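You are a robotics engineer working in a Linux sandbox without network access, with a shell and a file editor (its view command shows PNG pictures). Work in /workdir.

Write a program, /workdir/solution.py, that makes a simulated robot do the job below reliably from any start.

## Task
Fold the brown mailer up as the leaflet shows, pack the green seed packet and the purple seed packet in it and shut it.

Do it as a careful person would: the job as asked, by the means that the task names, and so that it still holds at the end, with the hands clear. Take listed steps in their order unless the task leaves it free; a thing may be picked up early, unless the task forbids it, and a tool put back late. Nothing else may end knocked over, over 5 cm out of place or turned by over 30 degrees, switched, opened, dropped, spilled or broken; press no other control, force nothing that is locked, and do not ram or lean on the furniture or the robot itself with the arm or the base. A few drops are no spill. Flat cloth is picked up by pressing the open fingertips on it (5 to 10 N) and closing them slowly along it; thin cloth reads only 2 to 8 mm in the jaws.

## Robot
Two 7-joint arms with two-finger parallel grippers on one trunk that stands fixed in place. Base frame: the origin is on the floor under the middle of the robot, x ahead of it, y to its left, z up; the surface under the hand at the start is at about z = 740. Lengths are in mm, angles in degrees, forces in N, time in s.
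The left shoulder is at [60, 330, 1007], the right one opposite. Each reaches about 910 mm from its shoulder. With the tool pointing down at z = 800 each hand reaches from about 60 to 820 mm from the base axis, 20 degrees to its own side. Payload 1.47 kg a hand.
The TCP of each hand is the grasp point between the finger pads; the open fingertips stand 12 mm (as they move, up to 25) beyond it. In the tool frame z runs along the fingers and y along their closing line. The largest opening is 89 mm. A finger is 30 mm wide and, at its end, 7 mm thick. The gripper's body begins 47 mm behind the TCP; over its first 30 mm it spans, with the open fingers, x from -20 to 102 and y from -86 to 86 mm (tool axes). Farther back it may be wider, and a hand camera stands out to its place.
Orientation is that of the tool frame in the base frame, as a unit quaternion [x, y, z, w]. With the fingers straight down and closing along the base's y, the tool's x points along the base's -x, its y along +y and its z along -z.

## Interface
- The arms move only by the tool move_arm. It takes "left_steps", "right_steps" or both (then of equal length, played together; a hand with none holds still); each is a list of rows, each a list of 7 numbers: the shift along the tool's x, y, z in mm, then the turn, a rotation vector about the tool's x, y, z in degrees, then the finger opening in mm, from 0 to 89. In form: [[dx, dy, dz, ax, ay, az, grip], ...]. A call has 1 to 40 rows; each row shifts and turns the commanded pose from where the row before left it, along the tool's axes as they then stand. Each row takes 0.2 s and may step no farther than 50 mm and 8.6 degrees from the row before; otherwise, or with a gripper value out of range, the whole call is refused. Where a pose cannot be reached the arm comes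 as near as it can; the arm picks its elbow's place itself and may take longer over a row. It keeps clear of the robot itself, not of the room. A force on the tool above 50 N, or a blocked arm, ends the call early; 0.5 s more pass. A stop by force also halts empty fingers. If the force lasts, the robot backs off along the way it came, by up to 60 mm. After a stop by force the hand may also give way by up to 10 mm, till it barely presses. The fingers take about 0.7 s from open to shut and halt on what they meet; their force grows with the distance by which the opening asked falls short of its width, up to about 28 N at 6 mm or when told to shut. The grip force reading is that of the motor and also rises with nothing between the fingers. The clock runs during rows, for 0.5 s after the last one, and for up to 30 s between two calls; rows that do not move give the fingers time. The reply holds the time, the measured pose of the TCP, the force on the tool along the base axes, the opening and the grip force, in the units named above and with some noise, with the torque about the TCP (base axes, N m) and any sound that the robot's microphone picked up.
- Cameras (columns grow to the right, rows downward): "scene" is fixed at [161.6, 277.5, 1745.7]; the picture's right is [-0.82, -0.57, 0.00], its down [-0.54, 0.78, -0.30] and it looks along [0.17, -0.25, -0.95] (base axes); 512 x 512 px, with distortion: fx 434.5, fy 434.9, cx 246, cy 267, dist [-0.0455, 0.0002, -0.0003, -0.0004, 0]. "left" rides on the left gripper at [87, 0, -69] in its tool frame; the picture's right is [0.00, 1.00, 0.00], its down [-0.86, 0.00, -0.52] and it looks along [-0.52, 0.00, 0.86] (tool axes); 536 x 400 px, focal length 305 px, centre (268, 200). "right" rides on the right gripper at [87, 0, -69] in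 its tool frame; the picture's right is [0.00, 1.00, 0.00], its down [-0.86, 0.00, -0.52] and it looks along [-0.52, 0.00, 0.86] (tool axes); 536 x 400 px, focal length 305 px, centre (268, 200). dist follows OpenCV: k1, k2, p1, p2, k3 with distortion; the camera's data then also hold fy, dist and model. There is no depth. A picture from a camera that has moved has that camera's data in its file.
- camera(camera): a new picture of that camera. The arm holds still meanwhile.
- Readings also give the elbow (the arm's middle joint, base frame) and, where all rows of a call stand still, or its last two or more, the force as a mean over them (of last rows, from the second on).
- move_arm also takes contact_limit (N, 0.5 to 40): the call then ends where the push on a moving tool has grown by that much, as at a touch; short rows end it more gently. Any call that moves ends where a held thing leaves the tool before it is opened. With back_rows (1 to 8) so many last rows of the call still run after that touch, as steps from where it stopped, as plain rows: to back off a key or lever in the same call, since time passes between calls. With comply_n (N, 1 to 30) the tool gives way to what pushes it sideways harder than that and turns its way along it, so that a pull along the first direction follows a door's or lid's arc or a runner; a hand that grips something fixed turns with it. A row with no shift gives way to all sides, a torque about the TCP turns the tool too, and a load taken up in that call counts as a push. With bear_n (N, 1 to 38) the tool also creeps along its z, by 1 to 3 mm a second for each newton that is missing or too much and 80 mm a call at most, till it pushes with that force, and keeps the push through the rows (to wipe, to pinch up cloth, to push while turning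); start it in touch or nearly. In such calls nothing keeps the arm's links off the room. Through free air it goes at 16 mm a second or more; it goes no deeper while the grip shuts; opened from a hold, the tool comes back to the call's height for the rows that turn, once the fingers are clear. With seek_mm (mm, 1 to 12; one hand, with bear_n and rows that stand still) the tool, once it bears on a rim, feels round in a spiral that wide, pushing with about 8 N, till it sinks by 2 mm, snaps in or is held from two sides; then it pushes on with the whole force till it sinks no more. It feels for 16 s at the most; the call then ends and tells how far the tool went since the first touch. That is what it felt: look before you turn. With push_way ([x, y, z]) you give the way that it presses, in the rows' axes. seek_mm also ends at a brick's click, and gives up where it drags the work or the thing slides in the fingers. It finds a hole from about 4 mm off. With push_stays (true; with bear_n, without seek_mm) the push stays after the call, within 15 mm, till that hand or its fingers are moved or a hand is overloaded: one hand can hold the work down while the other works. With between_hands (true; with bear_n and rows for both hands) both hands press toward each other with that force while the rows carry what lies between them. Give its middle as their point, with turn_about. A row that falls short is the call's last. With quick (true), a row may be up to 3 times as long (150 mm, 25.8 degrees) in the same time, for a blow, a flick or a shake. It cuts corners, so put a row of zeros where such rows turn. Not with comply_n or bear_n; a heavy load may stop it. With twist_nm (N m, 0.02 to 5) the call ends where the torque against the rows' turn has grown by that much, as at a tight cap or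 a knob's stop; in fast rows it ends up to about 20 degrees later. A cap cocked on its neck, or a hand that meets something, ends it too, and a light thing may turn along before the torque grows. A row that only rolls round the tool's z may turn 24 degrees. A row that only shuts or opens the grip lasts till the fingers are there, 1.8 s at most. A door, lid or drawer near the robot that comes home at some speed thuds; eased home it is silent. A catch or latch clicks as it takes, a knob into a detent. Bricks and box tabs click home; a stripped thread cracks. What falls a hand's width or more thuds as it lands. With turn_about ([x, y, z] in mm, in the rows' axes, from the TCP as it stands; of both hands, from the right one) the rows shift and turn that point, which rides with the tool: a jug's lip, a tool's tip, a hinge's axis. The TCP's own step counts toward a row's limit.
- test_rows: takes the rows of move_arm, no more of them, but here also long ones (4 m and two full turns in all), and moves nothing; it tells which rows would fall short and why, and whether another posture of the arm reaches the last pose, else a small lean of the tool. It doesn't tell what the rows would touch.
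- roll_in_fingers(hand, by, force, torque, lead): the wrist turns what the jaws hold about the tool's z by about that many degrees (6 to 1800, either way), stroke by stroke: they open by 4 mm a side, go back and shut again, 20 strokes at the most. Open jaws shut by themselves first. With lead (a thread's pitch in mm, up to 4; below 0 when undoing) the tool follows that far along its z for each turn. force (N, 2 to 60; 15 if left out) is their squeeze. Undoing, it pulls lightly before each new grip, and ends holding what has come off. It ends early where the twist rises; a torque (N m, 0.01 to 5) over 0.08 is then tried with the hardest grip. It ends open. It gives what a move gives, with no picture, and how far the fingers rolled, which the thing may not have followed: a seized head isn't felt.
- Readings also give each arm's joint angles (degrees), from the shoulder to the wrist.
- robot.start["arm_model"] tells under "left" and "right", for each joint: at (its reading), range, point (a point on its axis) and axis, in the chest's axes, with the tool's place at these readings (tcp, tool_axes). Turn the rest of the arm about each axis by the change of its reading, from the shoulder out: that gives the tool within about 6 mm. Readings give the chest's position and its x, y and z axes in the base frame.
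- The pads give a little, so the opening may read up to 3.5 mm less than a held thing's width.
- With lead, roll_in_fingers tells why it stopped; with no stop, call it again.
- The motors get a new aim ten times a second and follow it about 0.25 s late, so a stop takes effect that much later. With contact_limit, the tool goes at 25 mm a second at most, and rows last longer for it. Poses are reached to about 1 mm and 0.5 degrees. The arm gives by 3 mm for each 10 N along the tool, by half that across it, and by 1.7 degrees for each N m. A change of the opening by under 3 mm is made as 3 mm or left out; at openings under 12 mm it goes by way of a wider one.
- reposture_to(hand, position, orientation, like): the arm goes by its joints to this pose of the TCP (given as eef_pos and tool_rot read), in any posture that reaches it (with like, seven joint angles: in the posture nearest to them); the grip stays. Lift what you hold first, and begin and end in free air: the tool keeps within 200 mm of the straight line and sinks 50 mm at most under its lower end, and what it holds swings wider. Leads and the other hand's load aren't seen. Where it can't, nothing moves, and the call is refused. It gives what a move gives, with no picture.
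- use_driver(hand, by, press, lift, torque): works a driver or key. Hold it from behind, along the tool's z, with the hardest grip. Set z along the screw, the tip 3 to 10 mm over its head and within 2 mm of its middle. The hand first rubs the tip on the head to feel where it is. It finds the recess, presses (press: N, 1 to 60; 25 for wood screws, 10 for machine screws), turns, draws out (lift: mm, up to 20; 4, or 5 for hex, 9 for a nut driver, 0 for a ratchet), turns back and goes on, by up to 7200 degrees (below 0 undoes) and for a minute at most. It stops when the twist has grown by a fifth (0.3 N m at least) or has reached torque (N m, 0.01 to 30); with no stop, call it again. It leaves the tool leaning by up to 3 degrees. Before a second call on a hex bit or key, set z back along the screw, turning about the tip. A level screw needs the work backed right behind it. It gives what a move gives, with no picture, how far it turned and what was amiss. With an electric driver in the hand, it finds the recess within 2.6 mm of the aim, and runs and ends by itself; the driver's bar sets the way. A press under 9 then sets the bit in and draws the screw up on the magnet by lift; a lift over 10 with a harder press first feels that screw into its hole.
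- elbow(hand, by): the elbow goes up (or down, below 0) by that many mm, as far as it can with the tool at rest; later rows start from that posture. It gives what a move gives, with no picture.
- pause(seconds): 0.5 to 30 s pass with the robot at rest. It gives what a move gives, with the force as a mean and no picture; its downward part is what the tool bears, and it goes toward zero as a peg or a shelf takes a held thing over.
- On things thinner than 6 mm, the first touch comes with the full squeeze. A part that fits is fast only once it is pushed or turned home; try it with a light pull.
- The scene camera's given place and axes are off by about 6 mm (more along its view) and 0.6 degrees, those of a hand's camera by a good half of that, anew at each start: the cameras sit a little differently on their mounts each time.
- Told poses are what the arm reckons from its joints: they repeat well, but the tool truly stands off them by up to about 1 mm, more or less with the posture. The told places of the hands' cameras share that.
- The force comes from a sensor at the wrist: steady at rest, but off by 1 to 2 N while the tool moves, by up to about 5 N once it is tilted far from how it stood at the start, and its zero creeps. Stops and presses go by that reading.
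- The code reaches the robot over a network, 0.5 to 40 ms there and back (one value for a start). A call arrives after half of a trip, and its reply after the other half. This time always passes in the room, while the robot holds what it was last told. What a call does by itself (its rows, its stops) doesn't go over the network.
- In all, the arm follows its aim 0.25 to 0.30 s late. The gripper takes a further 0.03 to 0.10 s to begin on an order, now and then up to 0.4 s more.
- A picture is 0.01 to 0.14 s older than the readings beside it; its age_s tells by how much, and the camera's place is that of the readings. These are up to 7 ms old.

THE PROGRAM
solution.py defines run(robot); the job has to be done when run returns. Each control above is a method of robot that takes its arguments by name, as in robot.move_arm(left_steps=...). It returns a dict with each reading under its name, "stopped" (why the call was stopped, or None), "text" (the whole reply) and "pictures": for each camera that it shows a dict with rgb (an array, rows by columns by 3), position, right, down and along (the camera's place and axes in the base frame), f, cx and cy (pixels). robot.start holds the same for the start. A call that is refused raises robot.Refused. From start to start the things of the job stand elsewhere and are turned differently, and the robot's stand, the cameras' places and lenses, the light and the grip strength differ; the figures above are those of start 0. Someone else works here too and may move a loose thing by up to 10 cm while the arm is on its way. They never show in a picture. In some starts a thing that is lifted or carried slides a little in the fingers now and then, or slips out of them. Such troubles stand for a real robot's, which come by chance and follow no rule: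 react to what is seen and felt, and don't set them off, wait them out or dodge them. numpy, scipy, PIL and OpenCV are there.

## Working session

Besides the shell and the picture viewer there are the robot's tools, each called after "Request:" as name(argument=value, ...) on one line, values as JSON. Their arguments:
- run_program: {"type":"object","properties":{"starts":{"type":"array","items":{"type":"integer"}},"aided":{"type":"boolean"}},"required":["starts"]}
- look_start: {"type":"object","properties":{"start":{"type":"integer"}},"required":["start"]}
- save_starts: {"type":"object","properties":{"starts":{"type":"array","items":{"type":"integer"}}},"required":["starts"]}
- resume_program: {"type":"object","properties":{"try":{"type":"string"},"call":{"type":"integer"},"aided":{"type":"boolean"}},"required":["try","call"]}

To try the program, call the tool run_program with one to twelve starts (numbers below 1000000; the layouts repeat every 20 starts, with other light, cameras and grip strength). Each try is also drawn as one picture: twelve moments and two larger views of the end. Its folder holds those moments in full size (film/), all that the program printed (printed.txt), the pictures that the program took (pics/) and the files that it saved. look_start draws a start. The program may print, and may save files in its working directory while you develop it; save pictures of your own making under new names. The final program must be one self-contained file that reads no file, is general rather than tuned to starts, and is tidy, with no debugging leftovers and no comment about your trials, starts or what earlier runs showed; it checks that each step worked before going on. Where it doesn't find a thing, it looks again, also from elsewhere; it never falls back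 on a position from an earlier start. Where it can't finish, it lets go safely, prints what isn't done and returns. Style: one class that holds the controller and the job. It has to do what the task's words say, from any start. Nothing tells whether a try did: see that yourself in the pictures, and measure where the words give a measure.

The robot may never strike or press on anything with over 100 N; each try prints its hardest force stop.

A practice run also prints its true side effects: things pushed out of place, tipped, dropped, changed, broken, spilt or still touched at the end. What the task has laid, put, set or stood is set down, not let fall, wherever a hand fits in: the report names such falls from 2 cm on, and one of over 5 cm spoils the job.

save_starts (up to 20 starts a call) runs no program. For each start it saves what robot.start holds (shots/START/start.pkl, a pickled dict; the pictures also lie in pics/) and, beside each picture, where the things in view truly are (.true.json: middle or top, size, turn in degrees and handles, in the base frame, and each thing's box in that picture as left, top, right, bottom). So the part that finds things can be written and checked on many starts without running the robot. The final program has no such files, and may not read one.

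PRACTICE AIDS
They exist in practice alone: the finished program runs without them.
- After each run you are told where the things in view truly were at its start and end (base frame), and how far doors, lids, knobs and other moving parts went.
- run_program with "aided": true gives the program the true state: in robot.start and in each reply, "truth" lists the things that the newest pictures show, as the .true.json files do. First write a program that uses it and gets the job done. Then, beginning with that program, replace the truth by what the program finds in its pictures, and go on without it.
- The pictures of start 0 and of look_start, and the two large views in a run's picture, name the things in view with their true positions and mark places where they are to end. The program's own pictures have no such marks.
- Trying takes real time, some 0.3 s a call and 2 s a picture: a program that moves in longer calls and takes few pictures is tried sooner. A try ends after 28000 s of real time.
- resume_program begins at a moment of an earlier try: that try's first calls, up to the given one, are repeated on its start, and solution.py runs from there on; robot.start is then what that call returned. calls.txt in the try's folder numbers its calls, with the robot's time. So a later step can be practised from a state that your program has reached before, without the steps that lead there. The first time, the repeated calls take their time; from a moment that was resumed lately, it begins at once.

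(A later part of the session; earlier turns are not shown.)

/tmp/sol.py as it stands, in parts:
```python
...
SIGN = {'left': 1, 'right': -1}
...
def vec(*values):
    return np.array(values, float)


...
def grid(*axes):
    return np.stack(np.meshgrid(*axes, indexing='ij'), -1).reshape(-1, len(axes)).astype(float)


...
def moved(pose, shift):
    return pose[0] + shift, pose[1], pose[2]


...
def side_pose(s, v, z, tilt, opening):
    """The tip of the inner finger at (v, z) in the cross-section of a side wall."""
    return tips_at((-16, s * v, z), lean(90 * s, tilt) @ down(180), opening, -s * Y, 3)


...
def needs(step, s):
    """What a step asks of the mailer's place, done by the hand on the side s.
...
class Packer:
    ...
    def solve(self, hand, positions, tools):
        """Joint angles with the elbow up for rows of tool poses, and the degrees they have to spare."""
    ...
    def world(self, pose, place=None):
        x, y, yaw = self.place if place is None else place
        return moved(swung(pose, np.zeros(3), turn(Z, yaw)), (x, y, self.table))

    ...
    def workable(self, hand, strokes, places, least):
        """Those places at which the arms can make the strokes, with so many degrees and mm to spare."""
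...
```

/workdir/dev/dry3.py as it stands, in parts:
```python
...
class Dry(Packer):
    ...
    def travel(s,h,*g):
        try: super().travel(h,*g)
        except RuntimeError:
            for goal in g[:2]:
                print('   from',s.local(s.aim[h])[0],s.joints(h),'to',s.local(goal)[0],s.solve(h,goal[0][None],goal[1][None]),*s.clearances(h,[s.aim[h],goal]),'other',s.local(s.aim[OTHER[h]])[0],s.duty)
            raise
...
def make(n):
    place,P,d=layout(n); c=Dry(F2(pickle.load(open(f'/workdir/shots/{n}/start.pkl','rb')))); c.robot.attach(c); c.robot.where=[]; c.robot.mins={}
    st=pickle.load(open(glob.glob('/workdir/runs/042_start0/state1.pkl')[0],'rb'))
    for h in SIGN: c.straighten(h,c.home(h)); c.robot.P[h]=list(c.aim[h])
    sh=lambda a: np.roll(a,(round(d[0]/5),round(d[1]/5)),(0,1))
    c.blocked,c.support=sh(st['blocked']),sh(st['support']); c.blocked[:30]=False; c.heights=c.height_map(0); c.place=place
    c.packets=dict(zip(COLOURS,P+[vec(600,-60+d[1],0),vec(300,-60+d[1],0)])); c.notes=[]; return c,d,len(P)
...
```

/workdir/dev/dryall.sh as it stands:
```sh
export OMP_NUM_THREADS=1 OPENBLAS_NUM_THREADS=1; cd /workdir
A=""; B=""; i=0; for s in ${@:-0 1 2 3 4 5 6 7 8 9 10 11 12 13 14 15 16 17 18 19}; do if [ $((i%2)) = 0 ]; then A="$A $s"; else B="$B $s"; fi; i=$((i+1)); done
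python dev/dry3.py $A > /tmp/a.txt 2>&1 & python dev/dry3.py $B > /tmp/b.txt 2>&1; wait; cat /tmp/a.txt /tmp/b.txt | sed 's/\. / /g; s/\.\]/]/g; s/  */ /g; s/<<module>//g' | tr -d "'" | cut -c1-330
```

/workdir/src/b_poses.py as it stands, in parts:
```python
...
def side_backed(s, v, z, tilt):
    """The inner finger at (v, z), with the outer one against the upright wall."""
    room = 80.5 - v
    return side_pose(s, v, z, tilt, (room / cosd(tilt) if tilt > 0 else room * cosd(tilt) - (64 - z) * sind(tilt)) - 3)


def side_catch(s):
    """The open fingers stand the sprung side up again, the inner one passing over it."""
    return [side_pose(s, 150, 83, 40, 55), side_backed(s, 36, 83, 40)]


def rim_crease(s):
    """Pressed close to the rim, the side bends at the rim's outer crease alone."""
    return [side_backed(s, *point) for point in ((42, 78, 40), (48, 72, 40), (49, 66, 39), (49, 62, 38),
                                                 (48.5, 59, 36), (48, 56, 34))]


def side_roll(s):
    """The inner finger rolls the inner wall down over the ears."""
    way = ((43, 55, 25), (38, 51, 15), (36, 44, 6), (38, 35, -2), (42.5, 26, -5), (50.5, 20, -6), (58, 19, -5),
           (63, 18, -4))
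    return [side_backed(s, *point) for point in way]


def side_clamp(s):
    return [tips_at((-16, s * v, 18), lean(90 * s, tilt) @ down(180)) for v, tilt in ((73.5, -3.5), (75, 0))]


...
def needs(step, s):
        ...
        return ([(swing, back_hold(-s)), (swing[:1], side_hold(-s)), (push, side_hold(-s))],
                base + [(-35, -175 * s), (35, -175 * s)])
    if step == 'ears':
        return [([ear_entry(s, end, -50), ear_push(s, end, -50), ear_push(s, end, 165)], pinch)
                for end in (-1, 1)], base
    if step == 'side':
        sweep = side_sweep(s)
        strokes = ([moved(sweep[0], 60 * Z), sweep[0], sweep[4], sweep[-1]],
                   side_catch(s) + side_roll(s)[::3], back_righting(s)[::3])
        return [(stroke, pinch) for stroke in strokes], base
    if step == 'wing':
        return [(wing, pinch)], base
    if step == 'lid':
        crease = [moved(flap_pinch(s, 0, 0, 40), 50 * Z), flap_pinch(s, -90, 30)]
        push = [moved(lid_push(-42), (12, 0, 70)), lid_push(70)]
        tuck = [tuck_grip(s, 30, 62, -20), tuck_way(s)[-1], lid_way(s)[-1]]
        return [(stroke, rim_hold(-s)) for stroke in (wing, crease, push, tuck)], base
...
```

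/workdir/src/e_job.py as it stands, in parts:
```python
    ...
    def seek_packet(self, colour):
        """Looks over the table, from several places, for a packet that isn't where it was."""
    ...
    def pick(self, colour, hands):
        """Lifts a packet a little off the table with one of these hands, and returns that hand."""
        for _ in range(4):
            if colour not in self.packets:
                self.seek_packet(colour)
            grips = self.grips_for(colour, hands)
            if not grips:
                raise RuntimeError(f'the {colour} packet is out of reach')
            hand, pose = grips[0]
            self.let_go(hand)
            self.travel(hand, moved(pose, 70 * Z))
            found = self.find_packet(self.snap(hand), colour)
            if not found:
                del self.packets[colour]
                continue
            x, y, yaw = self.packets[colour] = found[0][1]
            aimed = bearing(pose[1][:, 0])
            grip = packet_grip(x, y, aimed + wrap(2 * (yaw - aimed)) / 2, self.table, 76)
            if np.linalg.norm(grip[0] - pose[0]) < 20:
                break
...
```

View /tmp/m.png

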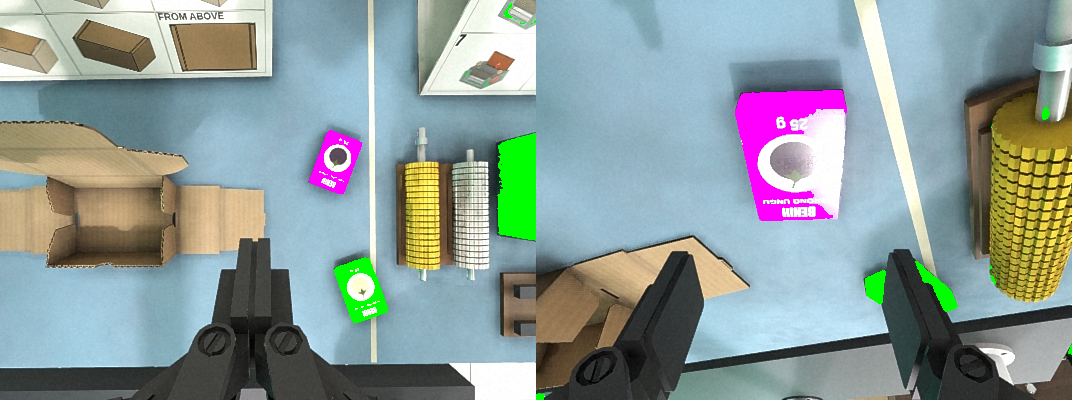

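```bash
cd /workdir; python - <<'E'
p='src/e_job.py'; s=open(p).read()
s=s.replace('''        for _ in range(4):
            if colour not in self.packets:
                self.seek_packet(colour)
            grips =''','''        for height in (70, 110, 55, 150):
            if colour not in self.packets:
                self.seek_packet(colour)
            grips =''')
s=s.replace("            self.travel(hand, moved(pose, 70 * Z))\n            found","            self.travel(hand, moved(pose, height * Z))\n            found")
open(p,'w').write(s)
E
cat dev/dry3.py | head -70; timeout 570 bash dev/dryall.sh
```

```text
exec(open('/workdir/dev/dry2.py').read())
import inspect, traceback
SH={0:(0,0),1:(0,-200),2:(100,-100),3:(0,-200),4:(0,-100),5:(50,0),6:(0,-150),7:(0,0),8:(50,0),9:(0,-100),10:(50,-200),11:(50,-150),12:(100,-50),13:(0,-200),14:(50,-150),15:(50,-200),16:(100,-50),17:(100,-100),18:(100,-100),19:(100,0)}
def layout(s):
    things=[t for f in glob.glob(f'/workdir/shots/{s}/pics/*.true.json') for t in json.load(open(f))['things']]
    m=[t for t in things if t['name']=='brown mailer'][0]; P={tuple(t['centre'][:2]):t['yaw']+90 for t in things if t['name']=='seed packet'}
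    d=SH[s]
    for t in things:
        if t['name']=='drive brush': d=(t['centre'][0]-436,t['centre'][1]+173)
    return vec(*m['centre'][:2],wrap(m['yaw']+90)),[vec(*k,v) for k,v in P.items()],d
class F2(Fake):
    def width(s,h,g):
        if g==44: return 52
        if g==0: return 10 if s.c.duty[h] is None and 'fold_side' in s.where else 3
        return g
    def move_arm(s,left_steps=None,right_steps=None,**k):
        s.where=[f.function for f in inspect.stack(0)[1:9] if f.function not in('move','go','nudge','ease','travel','<module>')]
        r=None; t=s.t+.5+.2*len(left_steps or right_steps)
        n=len(left_steps or right_steps)
        for i in range(0,n,3):
            r=super().move_arm(left_steps and left_steps[i:i+3],right_steps and right_steps[i:i+3])
            B={h:hand_boxes(s.P[h]) for h in SIGN}; L={h:s.c.forearm(h,s.q[h][None])[0] for h in SIGN}
            gap=min(box_distances(B['left'],box_points(B['right'])).min(),box_distances(B['right'],box_points(B['left'])).min())
            arm=arm_room(B['left'],L['left'],B['right'],L['right'])
            pts=np.vstack([box_points(b,CORNERS) for b in B.values()]); H=map_value(s.c.heights,pts); ob=(pts[:,2]-740-H)[H>0].min(initial=99)
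            for key,v in (('gap',gap),('arm',arm),('obst',ob)):
                if v<s.mins.get(key,(1e9,))[0]: s.mins[key]=(round(v),'<'.join(s.where[:3]))
        s.t=t; return r
class Dry(Packer):
    def glance(s,h,*f): return True
    def bear(s,*a,**k): pass
    def hold(s,*a): super().hold(*a); return -0.9
    def snap(s,h): return None
    def note_packets(s,v): pass
    def find_packet(s,v,c,b=0): return [(1,s.packets[c])]
    def slide_in_hand(s,h): return 0,0
    def lift_edge(s,*a): super().lift_edge(*a); return True
    def travel(s,h,*g):
        try: super().travel(h,*g)
        except RuntimeError:
            for goal in g[:2]:
                print('   from',s.local(s.aim[h])[0],s.joints(h),'to',s.local(goal)[0],s.solve(h,goal[0][None],goal[1][None]),*s.clearances(h,[s.aim[h],goal]),'other',s.local(s.aim[OTHER[h]])[0],s.duty)
            raise
    def bring(s,p): s.notes.append(f'bring{p}{"".join(h[0] for h in s.carriers(p))}'); super().bring(p)
    def station(s,*a): t=time.time(); h=super().station(*a); s.notes.append(f'{a[0]}:{h[0]}'); return h
    def park(s,c,*a): p=s.packets[c]; super().park(c,*a); s.notes.append(f'PARK{p}->{s.packets[c]}')
def make(n):
    place,P,d=layout(n); c=Dry(F2(pickle.load(open(f'/workdir/shots/{n}/start.pkl','rb')))); c.robot.attach(c); c.robot.where=[]; c.robot.mins={}
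    st=pickle.load(open(glob.glob('/workdir/runs/042_start0/state1.pkl')[0],'rb'))
    for h in SIGN: c.straighten(h,c.home(h)); c.robot.P[h]=list(c.aim[h])
    sh=lambda a: np.roll(a,(round(d[0]/5),round(d[1]/5)),(0,1))
    c.blocked,c.support=sh(st['blocked']),sh(st['support']); c.blocked[:30]=False; c.heights=c.height_map(0); c.place=place
    c.packets=dict(zip(COLOURS,P+[vec(600,-60+d[1],0),vec(300,-60+d[1],0)])); c.notes=[]; return c,d,len(P)
if __name__=='__main__':
  for n in map(int,sys.argv[1:]):
    c,d,k=make(n); t0=time.time(); print(f'--- {n} {c.place}',end='')
    try:
        for title,step in c.steps()[1:]: step(0)
    except Exception as e:
        print('  FAIL',title,str(e),' < '.join(f'{f.name}:{f.lineno}' for f in traceback.extract_tb(e.__traceback__)[:0:-1]))
    print('  ',' '.join(c.notes).replace('bring',''),end=''); print('  ',{k:v for k,v in c.robot.mins.items() if v[0]<{'gap':5,'arm':10,'obst':-10}[k]},f't={c.robot.t:.0f} cpu={time.time()-t0:.0f}',flush=True)
--- 0 [304 152 -1] IK right 1 3 [ 37.8 58.2 0 22.7 15.9 111.8 142.1] [move, travel, travel, look]
 FAIL fold the second side there is no room on the table for this step station:1121 < station:45 < take_up:1471 < fold_side:1511
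 [325 145 0]lr front:r [385 190 -10]r back:r ears:l [400 190 0]r ears:r [400 205 -40]l side:l {} t=424 cpu=21
--- 2 [457 101 26] FAIL fold the second side there is no room on the table for this step station:1121 < station:45 < take_up:1471 < fold_side:1511
 [460 130 10]lr front:r back:l ears:r ears:l [475 220 -40]l side:l {obst: (-25, stand_side_up<fold_side)} t=412 cpu=29
--- 4 [373 126 12] FAIL fold the second side there is no room on the table for this step station:1121 < station:45 < take_up:1471 < fold_side:1511
 front:r back:l [400 145 10]l ears:r [400 145 0]l ears:l [400 205 -40]l side:l {} t=407 cpu=22
--- 6 [354 115 -20] from [-10.6 47.6 238.2] [ 36.3 -13.6 0 129.2 -16.3 73.4 132.6] to [ 83.3 149.4 97.2] (array([[-10.5, 12.3, 0 , 131.4, 53.1, 60.4, 132 ]]), array([43])) [ 65.5 37.1 56.2 212.2] [ 17.9 178.1 214.1 27.6] other [-49 -46.3 51.4] {left: None, right: pinch}
 FAIL turn the other two ears in the left hand finds no free way travel:829 < travel:39 < turn_ears_in:1496 < fold_ears:1484
 front:r [355 115 -10]l back:l [370 115 0]l ears:r [400 115 0]l ears:l {} t=243 cpu=9
--- 8 [431 212 7] FAIL fold the second side there is no room on the table for this step station:1121 < station:45 < take_up:1471 < fold_side:1511
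 front:r [415 205 10]l back:l ears:r ears:l [415 205 -40]l side:l {} t=391 cpu=29
--- 10 [436 16 -13] FAIL fold the second side there is no room on the table for this step station:1121 < station:45 < take_up:1471 < fold_side:1511
 front:r [400 25 0]l back:l ears:r [415 25 0]l ears:l PARK[ 452 -254 235]->[ 317 -419.6 69.5] PARK[ 622 -222 165]->[ 629.9 -314.2 91 ] [400 -95 60]r side:r {obst: (-26, set_grip<set_down<park)} t=442 cpu=30
--- 12 [486 199 -30] from [ 354.1 -577.5 330 ] [-18.5 -38.1 0 133.2 -0 84.9 -18.5] to [-71.1 -30 83.9] (array([[64.6, 49.7, 0 , 67 , -2.7, 63.9, 15.8]]), array([45])) [567.4 519.3 505.2 205.7] [68.8 54.2 37.2 71.7] other [39.9 -0 14.1] {left: press, right: None}
 FAIL fold the front wall up the right hand finds no free way travel:829 < travel:39 < fold_front:1396
 [430 250 -40]lr front:r {} t=40 cpu=2
--- 14 [407 93 -28] FAIL fold the first side the right hand finds no free way travel:829 < travel:39 < park:1681 < park:46 < station:1128 < station:45 < take_up:1471 < fold_side:1511
 [400 100 -10]lr front:r [400 100 0]l back:l ears:r ears:l {} t=307 cpu=16
--- 16 [494 169 -3] FAIL fold the second side there is no room on the table for this step station:1121 < station:45 < take_up:1471 < fold_side:1511
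 [475 175 10]lr front:r [460 175 0]l back:l ears:r ears:l [475 220 -40]l side:l {obst: (-25, stand_side_up<fold_side)} t=417 cpu=28
--- 18 [428 153 -24] FAIL fold the first side there is no room on the table for this step station:1121 < station:45 < take_up:1471 < fold_side:1511
 [430 160 0]lr front:r back:l ears:r ears:l {} t=284 cpu=21
--- 1 [348 59 -11] from [ 132.5 -264.4 56.5] [ 16.2 29 0 105.4 -6.7 59.7 -18.7] to [-157.8 -459.7 56.5] (array([[ -9.9, -31.5, 0 , 177.1, -23.1, 40 , -59 ]]), array([-1])) [ 84.3 545.2 548.3 31.9] [ 191.3 661.7 -1000 31.9] other [-85 365 330] {left: None, right: None}
 from [ 132.5 -264.4 56.5] [ 16.2 29 0 105.4 -6.7 59.7 -18.7] to [-162.2 -470.3 56.5] (array([[-34.7, -31.5, 0 , 177.1, 23.2, 40 , 59.1]]), array([-1])) [ 84.3 545.2 548.3 31.9] [ 251.2 777 -1000 31.9] other [-85 365 330] {left: None, right: None}
 FAIL fold the first side the right hand finds no free way travel:829 < travel:39 < park:1681 < park:46 < station:1128 < station:45 < take_up:1471 < fold_side:1511
 front:r back:l PARK[ 435 -174 238]->[ 574 -315.8 46.1] [385 55 0]l ears:r [415 55 0]l ears:l {} t=310 cpu=22
--- 3 [352 25 36] FAIL fold the second side there is no room on the table for this step station:1121 < station:45 < take_up:1471 < fold_side:1511
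 [355 25 20]lr front:l [355 25 10]r back:l [385 55 0]l ears:r [415 55 0]l ears:l PARK[ 497 -255 159]->[ 599.9 -314.2 91.1] [370 -95 60]r side:r {obst: (-17, pick<park<park)} t=463 cpu=33
--- 5 [425 211 32] FAIL fold the second side there is no room on the table for this step station:1121 < station:45 < take_up:1471 < fold_side:1511
 [430 235 20]lr front:r [400 235 0]l back:l ears:r ears:l [430 235 -40]l side:l {} t=416 cpu=30
--- 7 [341 143 2] IK right 1 3 [ 37.8 58.2 0 22.7 15.9 111.8 142.1] [move, travel, travel, look]
 FAIL fold the second side there is no room on the table for this step station:1121 < station:45 < take_up:1471 < fold_side:1511
 front:r [385 190 -10]r back:r ears:l [400 220 0]r ears:r [400 220 -40]l side:l {} t=395 cpu=19
--- 9 [308 130 12] IK right 0 11 [ 58.6 20.2 0 130.9 -41.7 5.5 -130.6] [move, stand_side_up, fold_side, <module>]
 FAIL fold the second side there is no room on the table for this step station:1121 < station:45 < take_up:1471 < fold_side:1511
 [325 130 10]lr front:r [340 130 10]r back:l [385 175 0]r ears:r [385 160 0]l ears:l [385 160 -40]l side:l {} t=467 cpu=33
--- 11 [420 81 -29] FAIL fold the first side the right hand finds no free way travel:829 < travel:39 < park:1681 < park:46 < station:1128 < station:45 < take_up:1471 < fold_side:1511
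 [415 70 -10]lr front:r [400 70 0]l back:l ears:r [415 70 0]l ears:l {} t=319 cpu=17
--- 13 [366 72 10] FAIL fold the second side there is no room on the table for this step station:1121 < station:45 < take_up:1471 < fold_side:1511
 [370 70 0]lr front:r back:l [385 70 0]l ears:r [415 55 0]l ears:l PARK[ 564 -177 25]->[ 614.7 -299.2 92.6] [370 -95 60]r side:r {obst: (-26, set_grip<set_down<park)} t=455 cpu=32
--- 15 [470 44 61] FAIL fold the second side there is no room on the table for this step station:1121 < station:45 < take_up:1471 < fold_side:1511
 [415 40 10]lr front:l PARK[ 344 -164 211]->[ 335.8 -319.8 2.1] [415 55 0]l back:l ears:r ears:l [400 -95 60]r side:r {} t=430 cpu=27
--- 17 [439 147 60] FAIL fold the first side there is no room on the table for this step station:1121 < station:45 < take_up:1471 < fold_side:1511
 [460 175 10]lr front:r PARK[397 -29 76]->[ 373.5 -220.6 -105 ] [445 160 10]l back:l ears:r [445 145 10]l ears:l {obst: (-26, set_grip<set_down<park)} t=325 cpu=22
--- 19 [499 180 42] FAIL fold the second side there is no room on the table for this step station:1121 < station:45 < take_up:1471 < fold_side:1511
 [475 205 20]lr front:r [460 205 0]l back:l ears:r ears:l [460 205 -40]l side:l {} t=417 cpu=28
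```

```bash
cd /workdir; cat > /tmp/feas.py <<'E'
import sys; __name__='x'
exec(open('/workdir/dev/dry3.py').read())
c,d,k=make(3)
places=grid(np.arange(340,521,30),np.arange(-50,261,50),np.arange(-40,61,10))
def table(name,hand,strokes,least=15):
    ok=c.workable(hand,strokes,places,least)
    print(f'{name:22s}',hand[0],' '.join(f"{y}:{(ok[:,2]==y).sum():2d}" for y in range(-40,61,10)))
if len(sys.argv)<2:
  for hand,s in SIGN.items():
    st,_=needs('side',s)
    for n,x in zip(('sweep','roll','righting'),st): table(n,hand,[x]); table(n+' nohold',hand,[(x[0],None)])
    table('ears',hand,needs('ears',s)[0]); table('back',hand,needs('back',s)[0]); table('wing',hand,needs('wing',s)[0]); table('lid',hand,needs('lid',s)[0])
E
python /tmp/feas.py
```

```text
sweep                  l -40: 6 -30: 1 -20:11 -10:25 0:37 10:38 20:26 30:12 40: 2 50: 0 60: 0
sweep nohold           l -40:40 -30:48 -20:49 -10:49 0:49 10:38 20:26 30:12 40: 2 50: 0 60: 0
roll                   l -40: 3 -30: 0 -20: 0 -10: 0 0: 0 10: 0 20: 0 30: 0 40: 0 50: 0 60: 0
roll nohold            l -40:11 -30: 1 -20: 0 -10: 0 0: 0 10: 0 20: 0 30: 0 40: 0 50: 0 60: 0
righting               l -40: 6 -30: 0 -20: 6 -10:19 0:33 10:47 20:49 30:49 40:49 50:47 60:35
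righting nohold        l -40:31 -30:32 -20:37 -10:42 0:45 10:48 20:49 30:49 40:49 50:47 60:35
ears                   l -40: 6 -30: 1 -20:11 -10:25 0:36 10:25 20:14 30: 2 40: 0 50: 0 60: 0
back                   l -40: 0 -30: 0 -20: 0 -10: 2 0:14 10: 3 20: 0 30: 0 40: 0 50: 0 60: 0
wing                   l -40: 6 -30: 0 -20:11 -10:25 0:37 10:48 20:43 30:34 40:24 50: 9 60: 1
lid                    l -40: 0 -30: 0 -20: 0 -10: 2 0: 2 10: 0 20: 0 30: 0 40: 0 50: 0 60: 0
sweep                  r -40: 0 -30: 2 -20:10 -10:28 0:33 10:21 20:12 30: 2 40: 0 50: 0 60: 0
sweep nohold           r -40: 0 -30: 2 -20:10 -10:28 0:48 10:48 20:48 30:49 40:41 50:26 60:13
roll                   r -40: 0 -30: 0 -20: 0 -10: 0 0: 0 10: 0 20: 0 30: 0 40: 0 50: 0 60: 0
roll nohold            r -40: 0 -30: 0 -20: 0 -10: 0 0: 0 10: 0 20: 0 30: 0 40: 0 50: 0 60: 4
righting               r -40:35 -30:47 -20:40 -10:33 0:14 10: 1 20: 0 30: 0 40: 0 50: 0 60: 0
righting nohold        r -40:35 -30:47 -20:43 -10:38 0:28 10:21 20:15 30:10 40: 9 50: 7 60: 6
ears                   r -40: 0 -30: 1 -20: 8 -10:21 0:31 10:18 20: 7 30: 0 40: 0 50: 0 60: 0
back                   r -40: 0 -30: 0 -20: 2 -10: 1 0: 3 10: 0 20: 0 30: 0 40: 0 50: 0 60: 0
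wing                   r -40:10 -30:19 -20:38 -10:44 0:34 10:22 20:12 30: 0 40: 0 50: 0 60: 0
lid                    r -40: 0 -30: 0 -20: 0 -10: 0 0: 2 10: 3 20: 1 30: 0 40: 0 50: 0 60: 0
```

```bash
cd /workdir; cat > /tmp/f2.py <<'E'
import sys; sys.argv=['',1]
exec(open('/tmp/feas.py').read())
print(c.arms['left']['range'])
for hand,s in SIGN.items():
  for place in ((400,70,20),(415,55,0),(430,200,0),(430,150,-10)):
    print(hand,place)
    for t in (45,30,15,0,-6):
        p=c.world(side_pose(s,45,60,t,40),vec(*place)); q,sp=c.solve(hand,p[0][None],p[1][None]); print('   ',t,q[0].round(),sp.round())
E
python /tmp/f2.py
```

```text
[[-175.  175.]
 [-116.  118.]
 [-175.  175.]
 [  -3.  181.]
 [-175.  175.]
 [ -95.  178.]
 [-175.  175.]]
left (400, 70, 20)
    45 [ 22.  -6.   0. 162. 106.  33. 123.] [19.]
    30 [ 32.  -9.   0. 161.  80.  18. 157.] [13.]
    15 [  32.  -10.    0.  160.   27.   20. -153.] [15.]
    0 [  34.   -6.    0.  150.    0.   36. -126.] [31.]
    -6 [  36.   -2.    0.  145.   -5.   43. -121.] [36.]
left (415, 55, 0)
    45 [ 13.   6.   0. 148.  76.  45. 127.] [33.]
    30 [ 22.   0.   0. 149.  59.  33. 150.] [25.]
    15 [  27.   -1.    0.  149.   29.   29. -178.] [-3.]
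    0 [  31.    0.    0.  143.    0.   37. -149.] [26.]
    -6 [  34.    2.    0.  139.   -7.   42. -140.] [35.]
left (430, 200, 0)
    45 [-14.   9.   0. 144.  55.  57. 122.] [37.]
    30 [ -5.   0.   0. 148.  45.  44. 138.] [33.]
    15 [  3.  -5.   0. 151.  26.  36. 162.] [13.]
    0 [  10.   -6.    0.  151.    0.   36. -170.] [5.]
    -6 [  13.   -6.    0.  149.   -9.   38. -160.] [15.]
left (430, 150, -10)
    45 [ -6.  13.   0. 138.  53.  58. 123.] [43.]
    30 [  2.   5.   0. 143.  43.  46. 138.] [37.]
    15 [ 10.  -0.   0. 146.  25.  37. 160.] [15.]
    0 [  17.   -2.    0.  146.    0.   36. -173.] [2.]
    -6 [  19.   -2.    0.  145.  -10.   38. -163.] [12.]
right (400, 70, 20)
    45 [ 27.  19.   0. 129.  67.  50. 133.] [42.]
    30 [ 34.  15.   0. 131.  51.  39. 152.] [23.]
    15 [ 39.  13.   0. 130.  25.  35. 178.] [-3.]
    0 [  44.   14.    0.  125.   -0.   41. -156.] [19.]
    -6 [  46.   15.    0.  122.   -8.   45. -149.] [26.]
right (415, 55, 0)
    45 [ 31.  11.   0. 141.  90.  37. 131.] [32.]
    30 [ 38.   8.   0. 140.  65.  26. 160.] [15.]
    15 [  40.    8.    0.  138.   26.   27. -162.] [13.]
    0 [  43.   11.    0.  129.   -0.   40. -137.] [35.]
    -6 [  45.   14.    0.  124.   -6.   47. -131.] [42.]
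right (430, 200, 0)
    45 [ 47.  25.   0. 121.  94.  29. 142.] [24.]
    30 [ 50.  24.   0. 120.  57.  22. 179.] [-4.]
    15 [  50.   25.    0.  114.   19.   31. -145.] [26.]
    0 [  53.   31.    0.  100.   -0.   50. -127.] [45.]
    -6 [  54.   34.    0.   93.   -4.   58. -124.] [51.]
right (430, 150, -10)
    45 [ 47.  19.   0. 130. 110.  24. 133.] [19.]
    30 [ 51.  17.   0. 130.  67.  15. 178.] [-3.]
    15 [  49.   18.    0.  125.   18.   25. -137.] [20.]
    0 [  51.   23.    0.  111.   -0.   45. -119.] [40.]
    -6 [  52.   27.    0.  104.   -4.   54. -116.] [49.]
```

```bash
cd /workdir; python - <<'E'
p='src/b_poses.py'; s=open(p).read()
a=s.index('def side_catch'); b=s.index('def side_clamp')
s=s[:a]+'''def side_catch(s):
    """The open fingers stand the sprung side up again, the inner one passing over it."""
    way = ((135, 68, 80), (100, 70, 80), (70, 71, 80), (35, 68, 80), (33, 71, 72), (33, 71, 63), (33, 70, 54))
    return [side_pose(s, v, z, 12, opening) for v, z, opening in way] + [side_backed(s, 33, 68, 12)]


def rim_crease(s):
    """Pressed close to the rim, the side bends at the rim's outer crease alone."""
    return [side_backed(s, v, z, 12) for v, z in ((41, 68), (49, 66), (49, 62), (48.5, 59), (48, 56), (48, 53))]


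def side_roll(s):
    """The inner finger rolls the inner wall down over the ears."""
    way = ((43, 53, 9), (38, 50, 6), (36, 44, 3), (38, 35, -2), (42.5, 26, -5), (50.5, 20, -6), (58, 19, -5),
           (63, 18, -4))
    return [side_backed(s, *point) for point in way]


'''+s[b:]
s=s.replace("side_catch(s) + side_roll(s)[::3], back_righting","side_catch(s)[::3] + side_roll(s)[2::3], back_righting")
open(p,'w').write(s)
E
python /tmp/feas.py | grep -E "^(roll|sweep|righting)  "; cat >> /tmp/feas.py <<'E'
  for hand,s in SIGN.items():
    table('side all',hand,needs('side',s)[0]); table('side all 6',hand,needs('side',s)[0],6); table('side two',hand,needs('side',s)[0][:2])
E
python /tmp/feas.py | grep "^side"
```

```text
sweep                  l -40: 6 -30: 1 -20:11 -10:25 0:37 10:38 20:26 30:12 40: 2 50: 0 60: 0
roll                   l -40: 0 -30: 0 -20: 0 -10: 0 0: 0 10: 0 20: 0 30: 0 40: 0 50: 0 60: 0
righting               l -40: 6 -30: 0 -20: 6 -10:19 0:33 10:47 20:49 30:49 40:49 50:47 60:35
sweep                  r -40: 0 -30: 2 -20:10 -10:28 0:33 10:21 20:12 30: 2 40: 0 50: 0 60: 0
roll                   r -40: 0 -30: 0 -20: 0 -10: 0 0: 0 10: 0 20: 0 30: 0 40: 0 50: 0 60: 0
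righting               r -40:35 -30:47 -20:40 -10:33 0:14 10: 1 20: 0 30: 0 40: 0 50: 0 60: 0
side all               l -40: 0 -30: 0 -20: 0 -10: 0 0: 0 10: 0 20: 0 30: 0 40: 0 50: 0 60: 0
side all 6             l -40:11 -30: 1 -20: 0 -10: 0 0: 2 10:10 20:13 30:14 40: 6 50: 1 60: 3
side two               l -40: 0 -30: 0 -20: 0 -10: 0 0: 0 10: 0 20: 0 30: 0 40: 0 50: 0 60: 0
side all               r -40: 0 -30: 0 -20: 0 -10: 0 0: 0 10: 0 20: 0 30: 0 40: 0 50: 0 60: 0
side all 6             r -40: 5 -30:10 -20:25 -10:27 0:13 10: 1 20: 0 30: 0 40: 0 50: 0 60: 3
side two               r -40: 0 -30: 0 -20: 0 -10: 0 0: 0 10: 0 20: 0 30: 0 40: 0 50: 0 60: 0
```

```bash
cd /workdir; ls; wc -l src/*; cat src/b_poses.py
```

```text
dev
pics
runs
shots
solution.py
src
start0
  279 src/a_geometry.py
  310 src/b_poses.py
  278 src/c_motion.py
  269 src/d2_finding.py
  156 src/d_vision.py
  548 src/e_job.py
 1840 total


# ------------------------------------------------------------------------------ hand poses

def down(azimuth):
    """Tool axes with the fingers straight down and the camera on the side of the azimuth."""
    return turn(Z, azimuth) @ np.diag([1.0, -1.0, -1.0])


def lean(azimuth, tilt):
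    """Rotation that leans the hand's body toward the azimuth."""
    return turn((-sind(azimuth), cosd(azimuth), 0), tilt)


def tips_at(point, axes, opening=0, toward=None, out=0):
    """Pose with the middle of the fingertips at a point.

    With toward, it is the tip of the finger that lies that way, out mm behind its pad.
    """
    aside = 0 if toward is None else (opening / 2 + out) * np.sign(axes[:, 1] @ toward)
    return vec(*point) - axes @ vec(0, aside, reach(opening)), axes, opening


def lowest_tip(pose):
    """The middle of the lowest edge of the fingertips."""
    position, axes, opening = pose
    corners = position + grid((-15, 15), (-opening / 2 - 5, opening / 2 + 5), [reach(opening)]) @ axes.T
    return corners[corners[:, 2] < corners[:, 2].min() + 2].mean(0)


def pressing(point, axes, opening):
    return vec(*point) - lowest_tip((np.zeros(3), axes, opening)), axes, opening


def moved(pose, shift):
    return pose[0] + shift, pose[1], pose[2]


def opened(pose, opening):
    return pose[0], pose[1], opening


def swung(pose, pivot, rotation):
    return pivot + rotation @ (pose[0] - pivot), rotation @ pose[1], pose[2]


def looking(eye, target, azimuth, opening=0):
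    """Pose whose camera looks from eye at target, the picture's top toward the azimuth."""
    along = unit(vec(*target) - eye)
    right = unit(np.cross(along, (cosd(azimuth), sind(azimuth), 0)))
    axes = np.array([right, np.cross(along, right), along]).T @ CAMERA_AXES
    return vec(*eye) - axes @ CAMERA_AT, axes, opening


# Poses in the mailer frame. s is +1 for the left hand or side and -1 for the right.

BASE_HOLD = pressing((42, 0, CARD), lean(0, 45) @ down(0), 89)
FRONT_HINGE = vec(-49, 0, CARD / 2)


def wall_pinch(s):
    return tips_at((-49, 40 * s, 28), lean(90 * s, 15) @ down(90 * s))


def slide_hold(s):
    return pressing((0, 105 * s, CARD), down(0), 0)


def back_hold(s):
    return pressing((84, 45 * s, CARD), lean(90 * s, 20) @ lean(0, 25) @ down(0), 0)


def side_hold(s):
    return pressing((0, 172 * s, CARD), lean(90 * s, 12) @ down(90 * s), 60)


def rim_hold(s):
    return tips_at((-5, 86.5 * s, 62), lean(90 * s, 20) @ down(90 * s), 60)


def front_bite(s):
    """One pad against the edge of the flat front wall."""
    return tips_at((-109, 30 * s, 0), lean(180, 2.5) @ down(-90 * s), 89, -X)


def front_push(s, angle):
    """One finger driving the front wall over: first by its edge, then on its face."""
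    axes = lean(180, 20) @ down(-90 * s)
    along, under = vec(-cosd(angle), 0, sind(angle)), vec(-sind(angle), 0, -cosd(angle))
    hinge = FRONT_HINGE + Y * np.interp(angle, (60, 120), (30 * s, 0))
    if angle < 70:
        return tips_at(hinge + 60 * along + CARD / 2 * under + 12 * axes[:, 2], axes, 50, -X)
    return tips_at(hinge + 47 * along + CARD / 2 * under, axes, 24, -X)


def base_raised(pinch, angle):
    """The pinch on the front wall, with the base swung up about the back wall's crease."""
    shift = 98 * vec(1 - cosd(angle), 0, sind(angle))
    return moved(swung(pinch, FRONT_HINGE, turn(Y, 0.4 * angle)), shift)


def back_push(s, angle):
    """Shut fingers driving the back wall over: by the wing while the lid is in the way."""
    axes = lean(0, 20) @ down(90 * s)
    along, under = vec(cosd(angle), 0, sind(angle)), vec(sind(angle), 0, -cosd(angle))
    hinge = vec(49, s * np.interp(angle, (110, 130), (95, 0)), CARD / 2) + CARD / 2 * under
    if angle < 72:
        return tips_at(hinge + 143 * along + 20 * axes[:, 2], axes, 0, -X, 12)
    radius = np.interp(angle, (110, 135), (123, 47))
    return tips_at(hinge + radius * along, axes, 0, -X, np.interp(angle, (72, 110), (12, 6)))


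def back_entry(s, angle):
    """The way in under the wing."""
    return [moved(back_push(s, angle), shift) for shift in ((14, 55 * s, 10), (14, 0, 0))]


def back_retreat(s):
    return [moved(back_push(s, 135), shift) for shift in ((0, 0, 0), (50, 20 * s, 20), (105, 60 * s, 45))]


def back_righting(s):
    """From above, behind the wing, and on till the back wall stands upright."""
    behind = moved(back_push(s, 72), 14 * X)
    return [moved(behind, 50 * Z), behind, back_push(s, 85), back_push(s, 104)]


def flap_follower(angle, radius):
    """Where a fingertip 30 mm wide is while it swings a flap about an upright crease.

    Returns its distances in from the panel that bears the flap and out from the crease.
    """
    corner = -15 if angle <= 90 else 15
    return (radius * sind(angle) - CARD / 2 * cosd(angle) + corner,
            radius * cosd(angle) + CARD / 2 * sind(angle))


def ear_push(s, end, angle):
    """end is -1 for the front ear and +1 for the back ear."""
    inward, out = flap_follower(angle, 34 if angle <= 90 else np.interp(angle, (135, 155), (20, 30)))
    return tips_at((end * (49 - inward), s * (79.2 + out), 10), lean(90 * s, 45) @ down(180))


def ear_entry(s, end, angle):
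    return moved(ear_push(s, end, angle), (0, 25 * s, 70))


def wing_push(s, angle, lid):
    inward, out = flap_follower(angle, 34)
    give = -5 * cosd(angle) * (angle > 15) - 40 * sind(lid)
    return tips_at((49 - inward + give, s * (70.4 + out), 102), lean(90 * s, 55) @ down(180))


def side_pose(s, v, z, tilt, opening):
    """The tip of the inner finger at (v, z) in the cross-section of a side wall."""
    return tips_at((-16, s * v, z), lean(90 * s, tilt) @ down(180), opening, -s * Y, 3)


def side_sweep(s):
    """Shut fingers go under the inner wall, stand the side up and tip the inner wall inward."""
    way = ((220, 26), (187, 26), (177, 48), (152.5, 80.5), (117, 99.5), (82, 97), (67, 89), (57.5, 82), (51.5, 74.5))
    return [side_pose(s, v, z, 45, 0) for v, z in way]


def side_backed(s, v, z, tilt):
    """The inner finger at (v, z), with the outer one against the upright wall."""
    room = 80.5 - v
    return side_pose(s, v, z, tilt, (room / cosd(tilt) if tilt > 0 else room * cosd(tilt) - (64 - z) * sind(tilt)) - 3)


def side_catch(s):
    """The open fingers stand the sprung side up again, the inner one passing over it."""
    way = ((135, 68, 80), (100, 70, 80), (70, 71, 80), (35, 68, 80), (33, 71, 72), (33, 71, 63), (33, 70, 54))
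    return [side_pose(s, v, z, 12, opening) for v, z, opening in way] + [side_backed(s, 33, 68, 12)]


def rim_crease(s):
    """Pressed close to the rim, the side bends at the rim's outer crease alone."""
    return [side_backed(s, v, z, 12) for v, z in ((41, 68), (49, 66), (49, 62), (48.5, 59), (48, 56), (48, 53))]


def side_roll(s):
    """The inner finger rolls the inner wall down over the ears."""
    way = ((43, 53, 9), (38, 50, 6), (36, 44, 3), (38, 35, -2), (42.5, 26, -5), (50.5, 20, -6), (58, 19, -5),
           (63, 18, -4))
    return [side_backed(s, *point) for point in way]


def side_clamp(s):
    return [tips_at((-16, s * v, 18), lean(90 * s, tilt) @ down(180)) for v, tilt in ((73.5, -3.5), (75, 0))]


def side_seat(s):
    return tips_at((-10, 74 * s, 64), down(180))


def upright(angle):
    """Direction in the lid's cross-section, leaning from the vertical toward the front."""
    return vec(-sind(angle), 0, cosd(angle))


LID_HINGE = vec(49, 0, 62.5)
LID_LENGTH = 94.5


def flap_pinch(s, lid, tilt, opening=0):
    point = LID_HINGE + LID_LENGTH * upright(lid) + 22 * upright(tilt) + 5 * s * Y
    return tips_at(point, lean(180, tilt) @ down(90 * s), opening)


def lid_push(lid):
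    """Shut fingers behind the lid."""
    u, _, z = LID_HINGE + 80 * upright(lid) + CARD / 2 * upright(lid - 90)
    return tips_at((max(u, 50.5 - LID_LENGTH * sind(lid)) + 15.5, 0, z), down(0))


def tuck_grip(s, lid, flap, tilt, radius=35, slack=0):
    """One fingertip on the flap and the other on the lid, so that the opening sets the bend."""
    point = LID_HINGE + LID_LENGTH * upright(lid) + radius * upright(lid + flap) \
        + CARD / 2 * upright(lid + flap - 90)
    normal = upright(lid - 90)
    opening = (CARD / 2 - (point - LID_HINGE) @ normal) / (upright(tilt - 90) @ normal)
    point = point + slack / 2 * upright(tilt + 90) + 5 * s * Y
    return tips_at(point, lean(180, tilt) @ down(90 * s), min(89, opening + slack), -X)


def tuck_way(s):
    """The flap is bent past the square, so that its end comes down inside the front wall."""
    way = ((33, 76, -14), (37, 89, -5), (42, 102, 3), (47, 113, 10), (53, 117, 15), (59, 116, 18),
           (64, 112, 20, 32))
    return [tuck_grip(s, *point) for point in way]


def lid_press(s, lid, radius, tilt):
    """The back finger on the lid, the front finger clear of the front wall."""
    point = LID_HINGE + radius * upright(lid) + CARD / 2 * upright(lid - 90) + 5 * s * Y
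    return tips_at(point, lean(180, tilt) @ down(90 * s), 75, X)


def lid_way(s):
    way = ((66, 50, 20), (70, 55, 14), (76, 65, 7), (83, 75, 0), (88, 80, 0))
    return [lid_press(s, *point) for point in way]


def packet_grip(x, y, yaw, bottom, opening):
    """Fingers on the long sides of a packet; the hand leans toward its camera, clear of the lid."""
    position, axes, _ = tips_at((x, y, bottom + 7), lean(yaw, 15) @ down(yaw), PACKET[1])
    return position, axes, opening


def needs(step, s):
    """What a step asks of the mailer's place, done by the hand on the side s.

    Returns that hand's strokes, each with the pose of the hand that holds meanwhile, and the
    points under which there has to be table.
    """
    pinch, base = wall_pinch(-s), [(-40, -60), (-40, 60), (45, -60), (45, 60)]
    wing = [moved(wing_push(s, 0, 0), (14, 40 * s, 10)), wing_push(s, 165, 0)]
    if step == 'front':
        push = [moved(front_bite(s), 70 * Z), front_bite(s)] + [front_push(s, a) for a in (15, 90, 150)]
        return [(push, BASE_HOLD)], base + [(-120, 15 * s), (-120, 45 * s)]
    if step == 'back':
        swing = [base_raised(wall_pinch(s), a) for a in (0, 50, 100)]
        push = back_entry(s, 20) + [back_push(s, a) for a in (70, 110, 145)] + back_retreat(s)[1:]
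        return ([(swing, back_hold(-s)), (swing[:1], side_hold(-s)), (push, side_hold(-s))],
                base + [(-35, -175 * s), (35, -175 * s)])
    if step == 'ears':
        return [([ear_entry(s, end, -50), ear_push(s, end, -50), ear_push(s, end, 165)], pinch)
                for end in (-1, 1)], base
    if step == 'side':
        sweep = side_sweep(s)
        strokes = ([moved(sweep[0], 60 * Z), sweep[0], sweep[4], sweep[-1]],
                   side_catch(s)[::3] + side_roll(s)[2::3], back_righting(s)[::3])
        return [(stroke, pinch) for stroke in strokes], base
    if step == 'wing':
        return [(wing, pinch)], base
    if step == 'lid':
        crease = [moved(flap_pinch(s, 0, 0, 40), 50 * Z), flap_pinch(s, -90, 30)]
        push = [moved(lid_push(-42), (12, 0, 70)), lid_push(70)]
        tuck = [tuck_grip(s, 30, 62, -20), tuck_way(s)[-1], lid_way(s)[-1]]
        return [(stroke, rim_hold(-s)) for stroke in (wing, crease, push, tuck)], base
    carry = [packet_grip(0, v, 180, z, 52) for v, z in ((165 * s, 25), (-12, 82), (0, CARD))]
    return [(carry, None)], base


# ------------------------------------------------------------------------- map of the table

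CELL = 5
MAP_CORNER = vec(0, -800)
MAP_POINTS = (grid(np.arange(200), np.arange(320)) * CELL + MAP_CORNER).reshape(200, 320, 2)


def map_value(image, points):
    cells = np.round((points[..., :2] - MAP_CORNER) / CELL).astype(int)
    return image[np.clip(cells[..., 0], 0, image.shape[0] - 1), np.clip(cells[..., 1], 0, image.shape[1] - 1)]


def map_of(points):
    image = np.zeros(MAP_POINTS.shape[:2], np.uint8)
    cells = np.round((points[..., :2].reshape(-1, 2) - MAP_CORNER) / CELL).astype(int)
    image[tuple(np.clip(cells, 0, np.array(image.shape) - 1).T)] = 1
    return image > 0


def distance_to(mask):
    return CELL * cv2.distanceTransform(np.uint8(~mask), cv2.DIST_L2, 5)


def packet_points(place):
    return spread(grid(np.linspace(-40, 40, 17), np.linspace(-26, 26, 11), [PACKET[2]]), place)[0]
```

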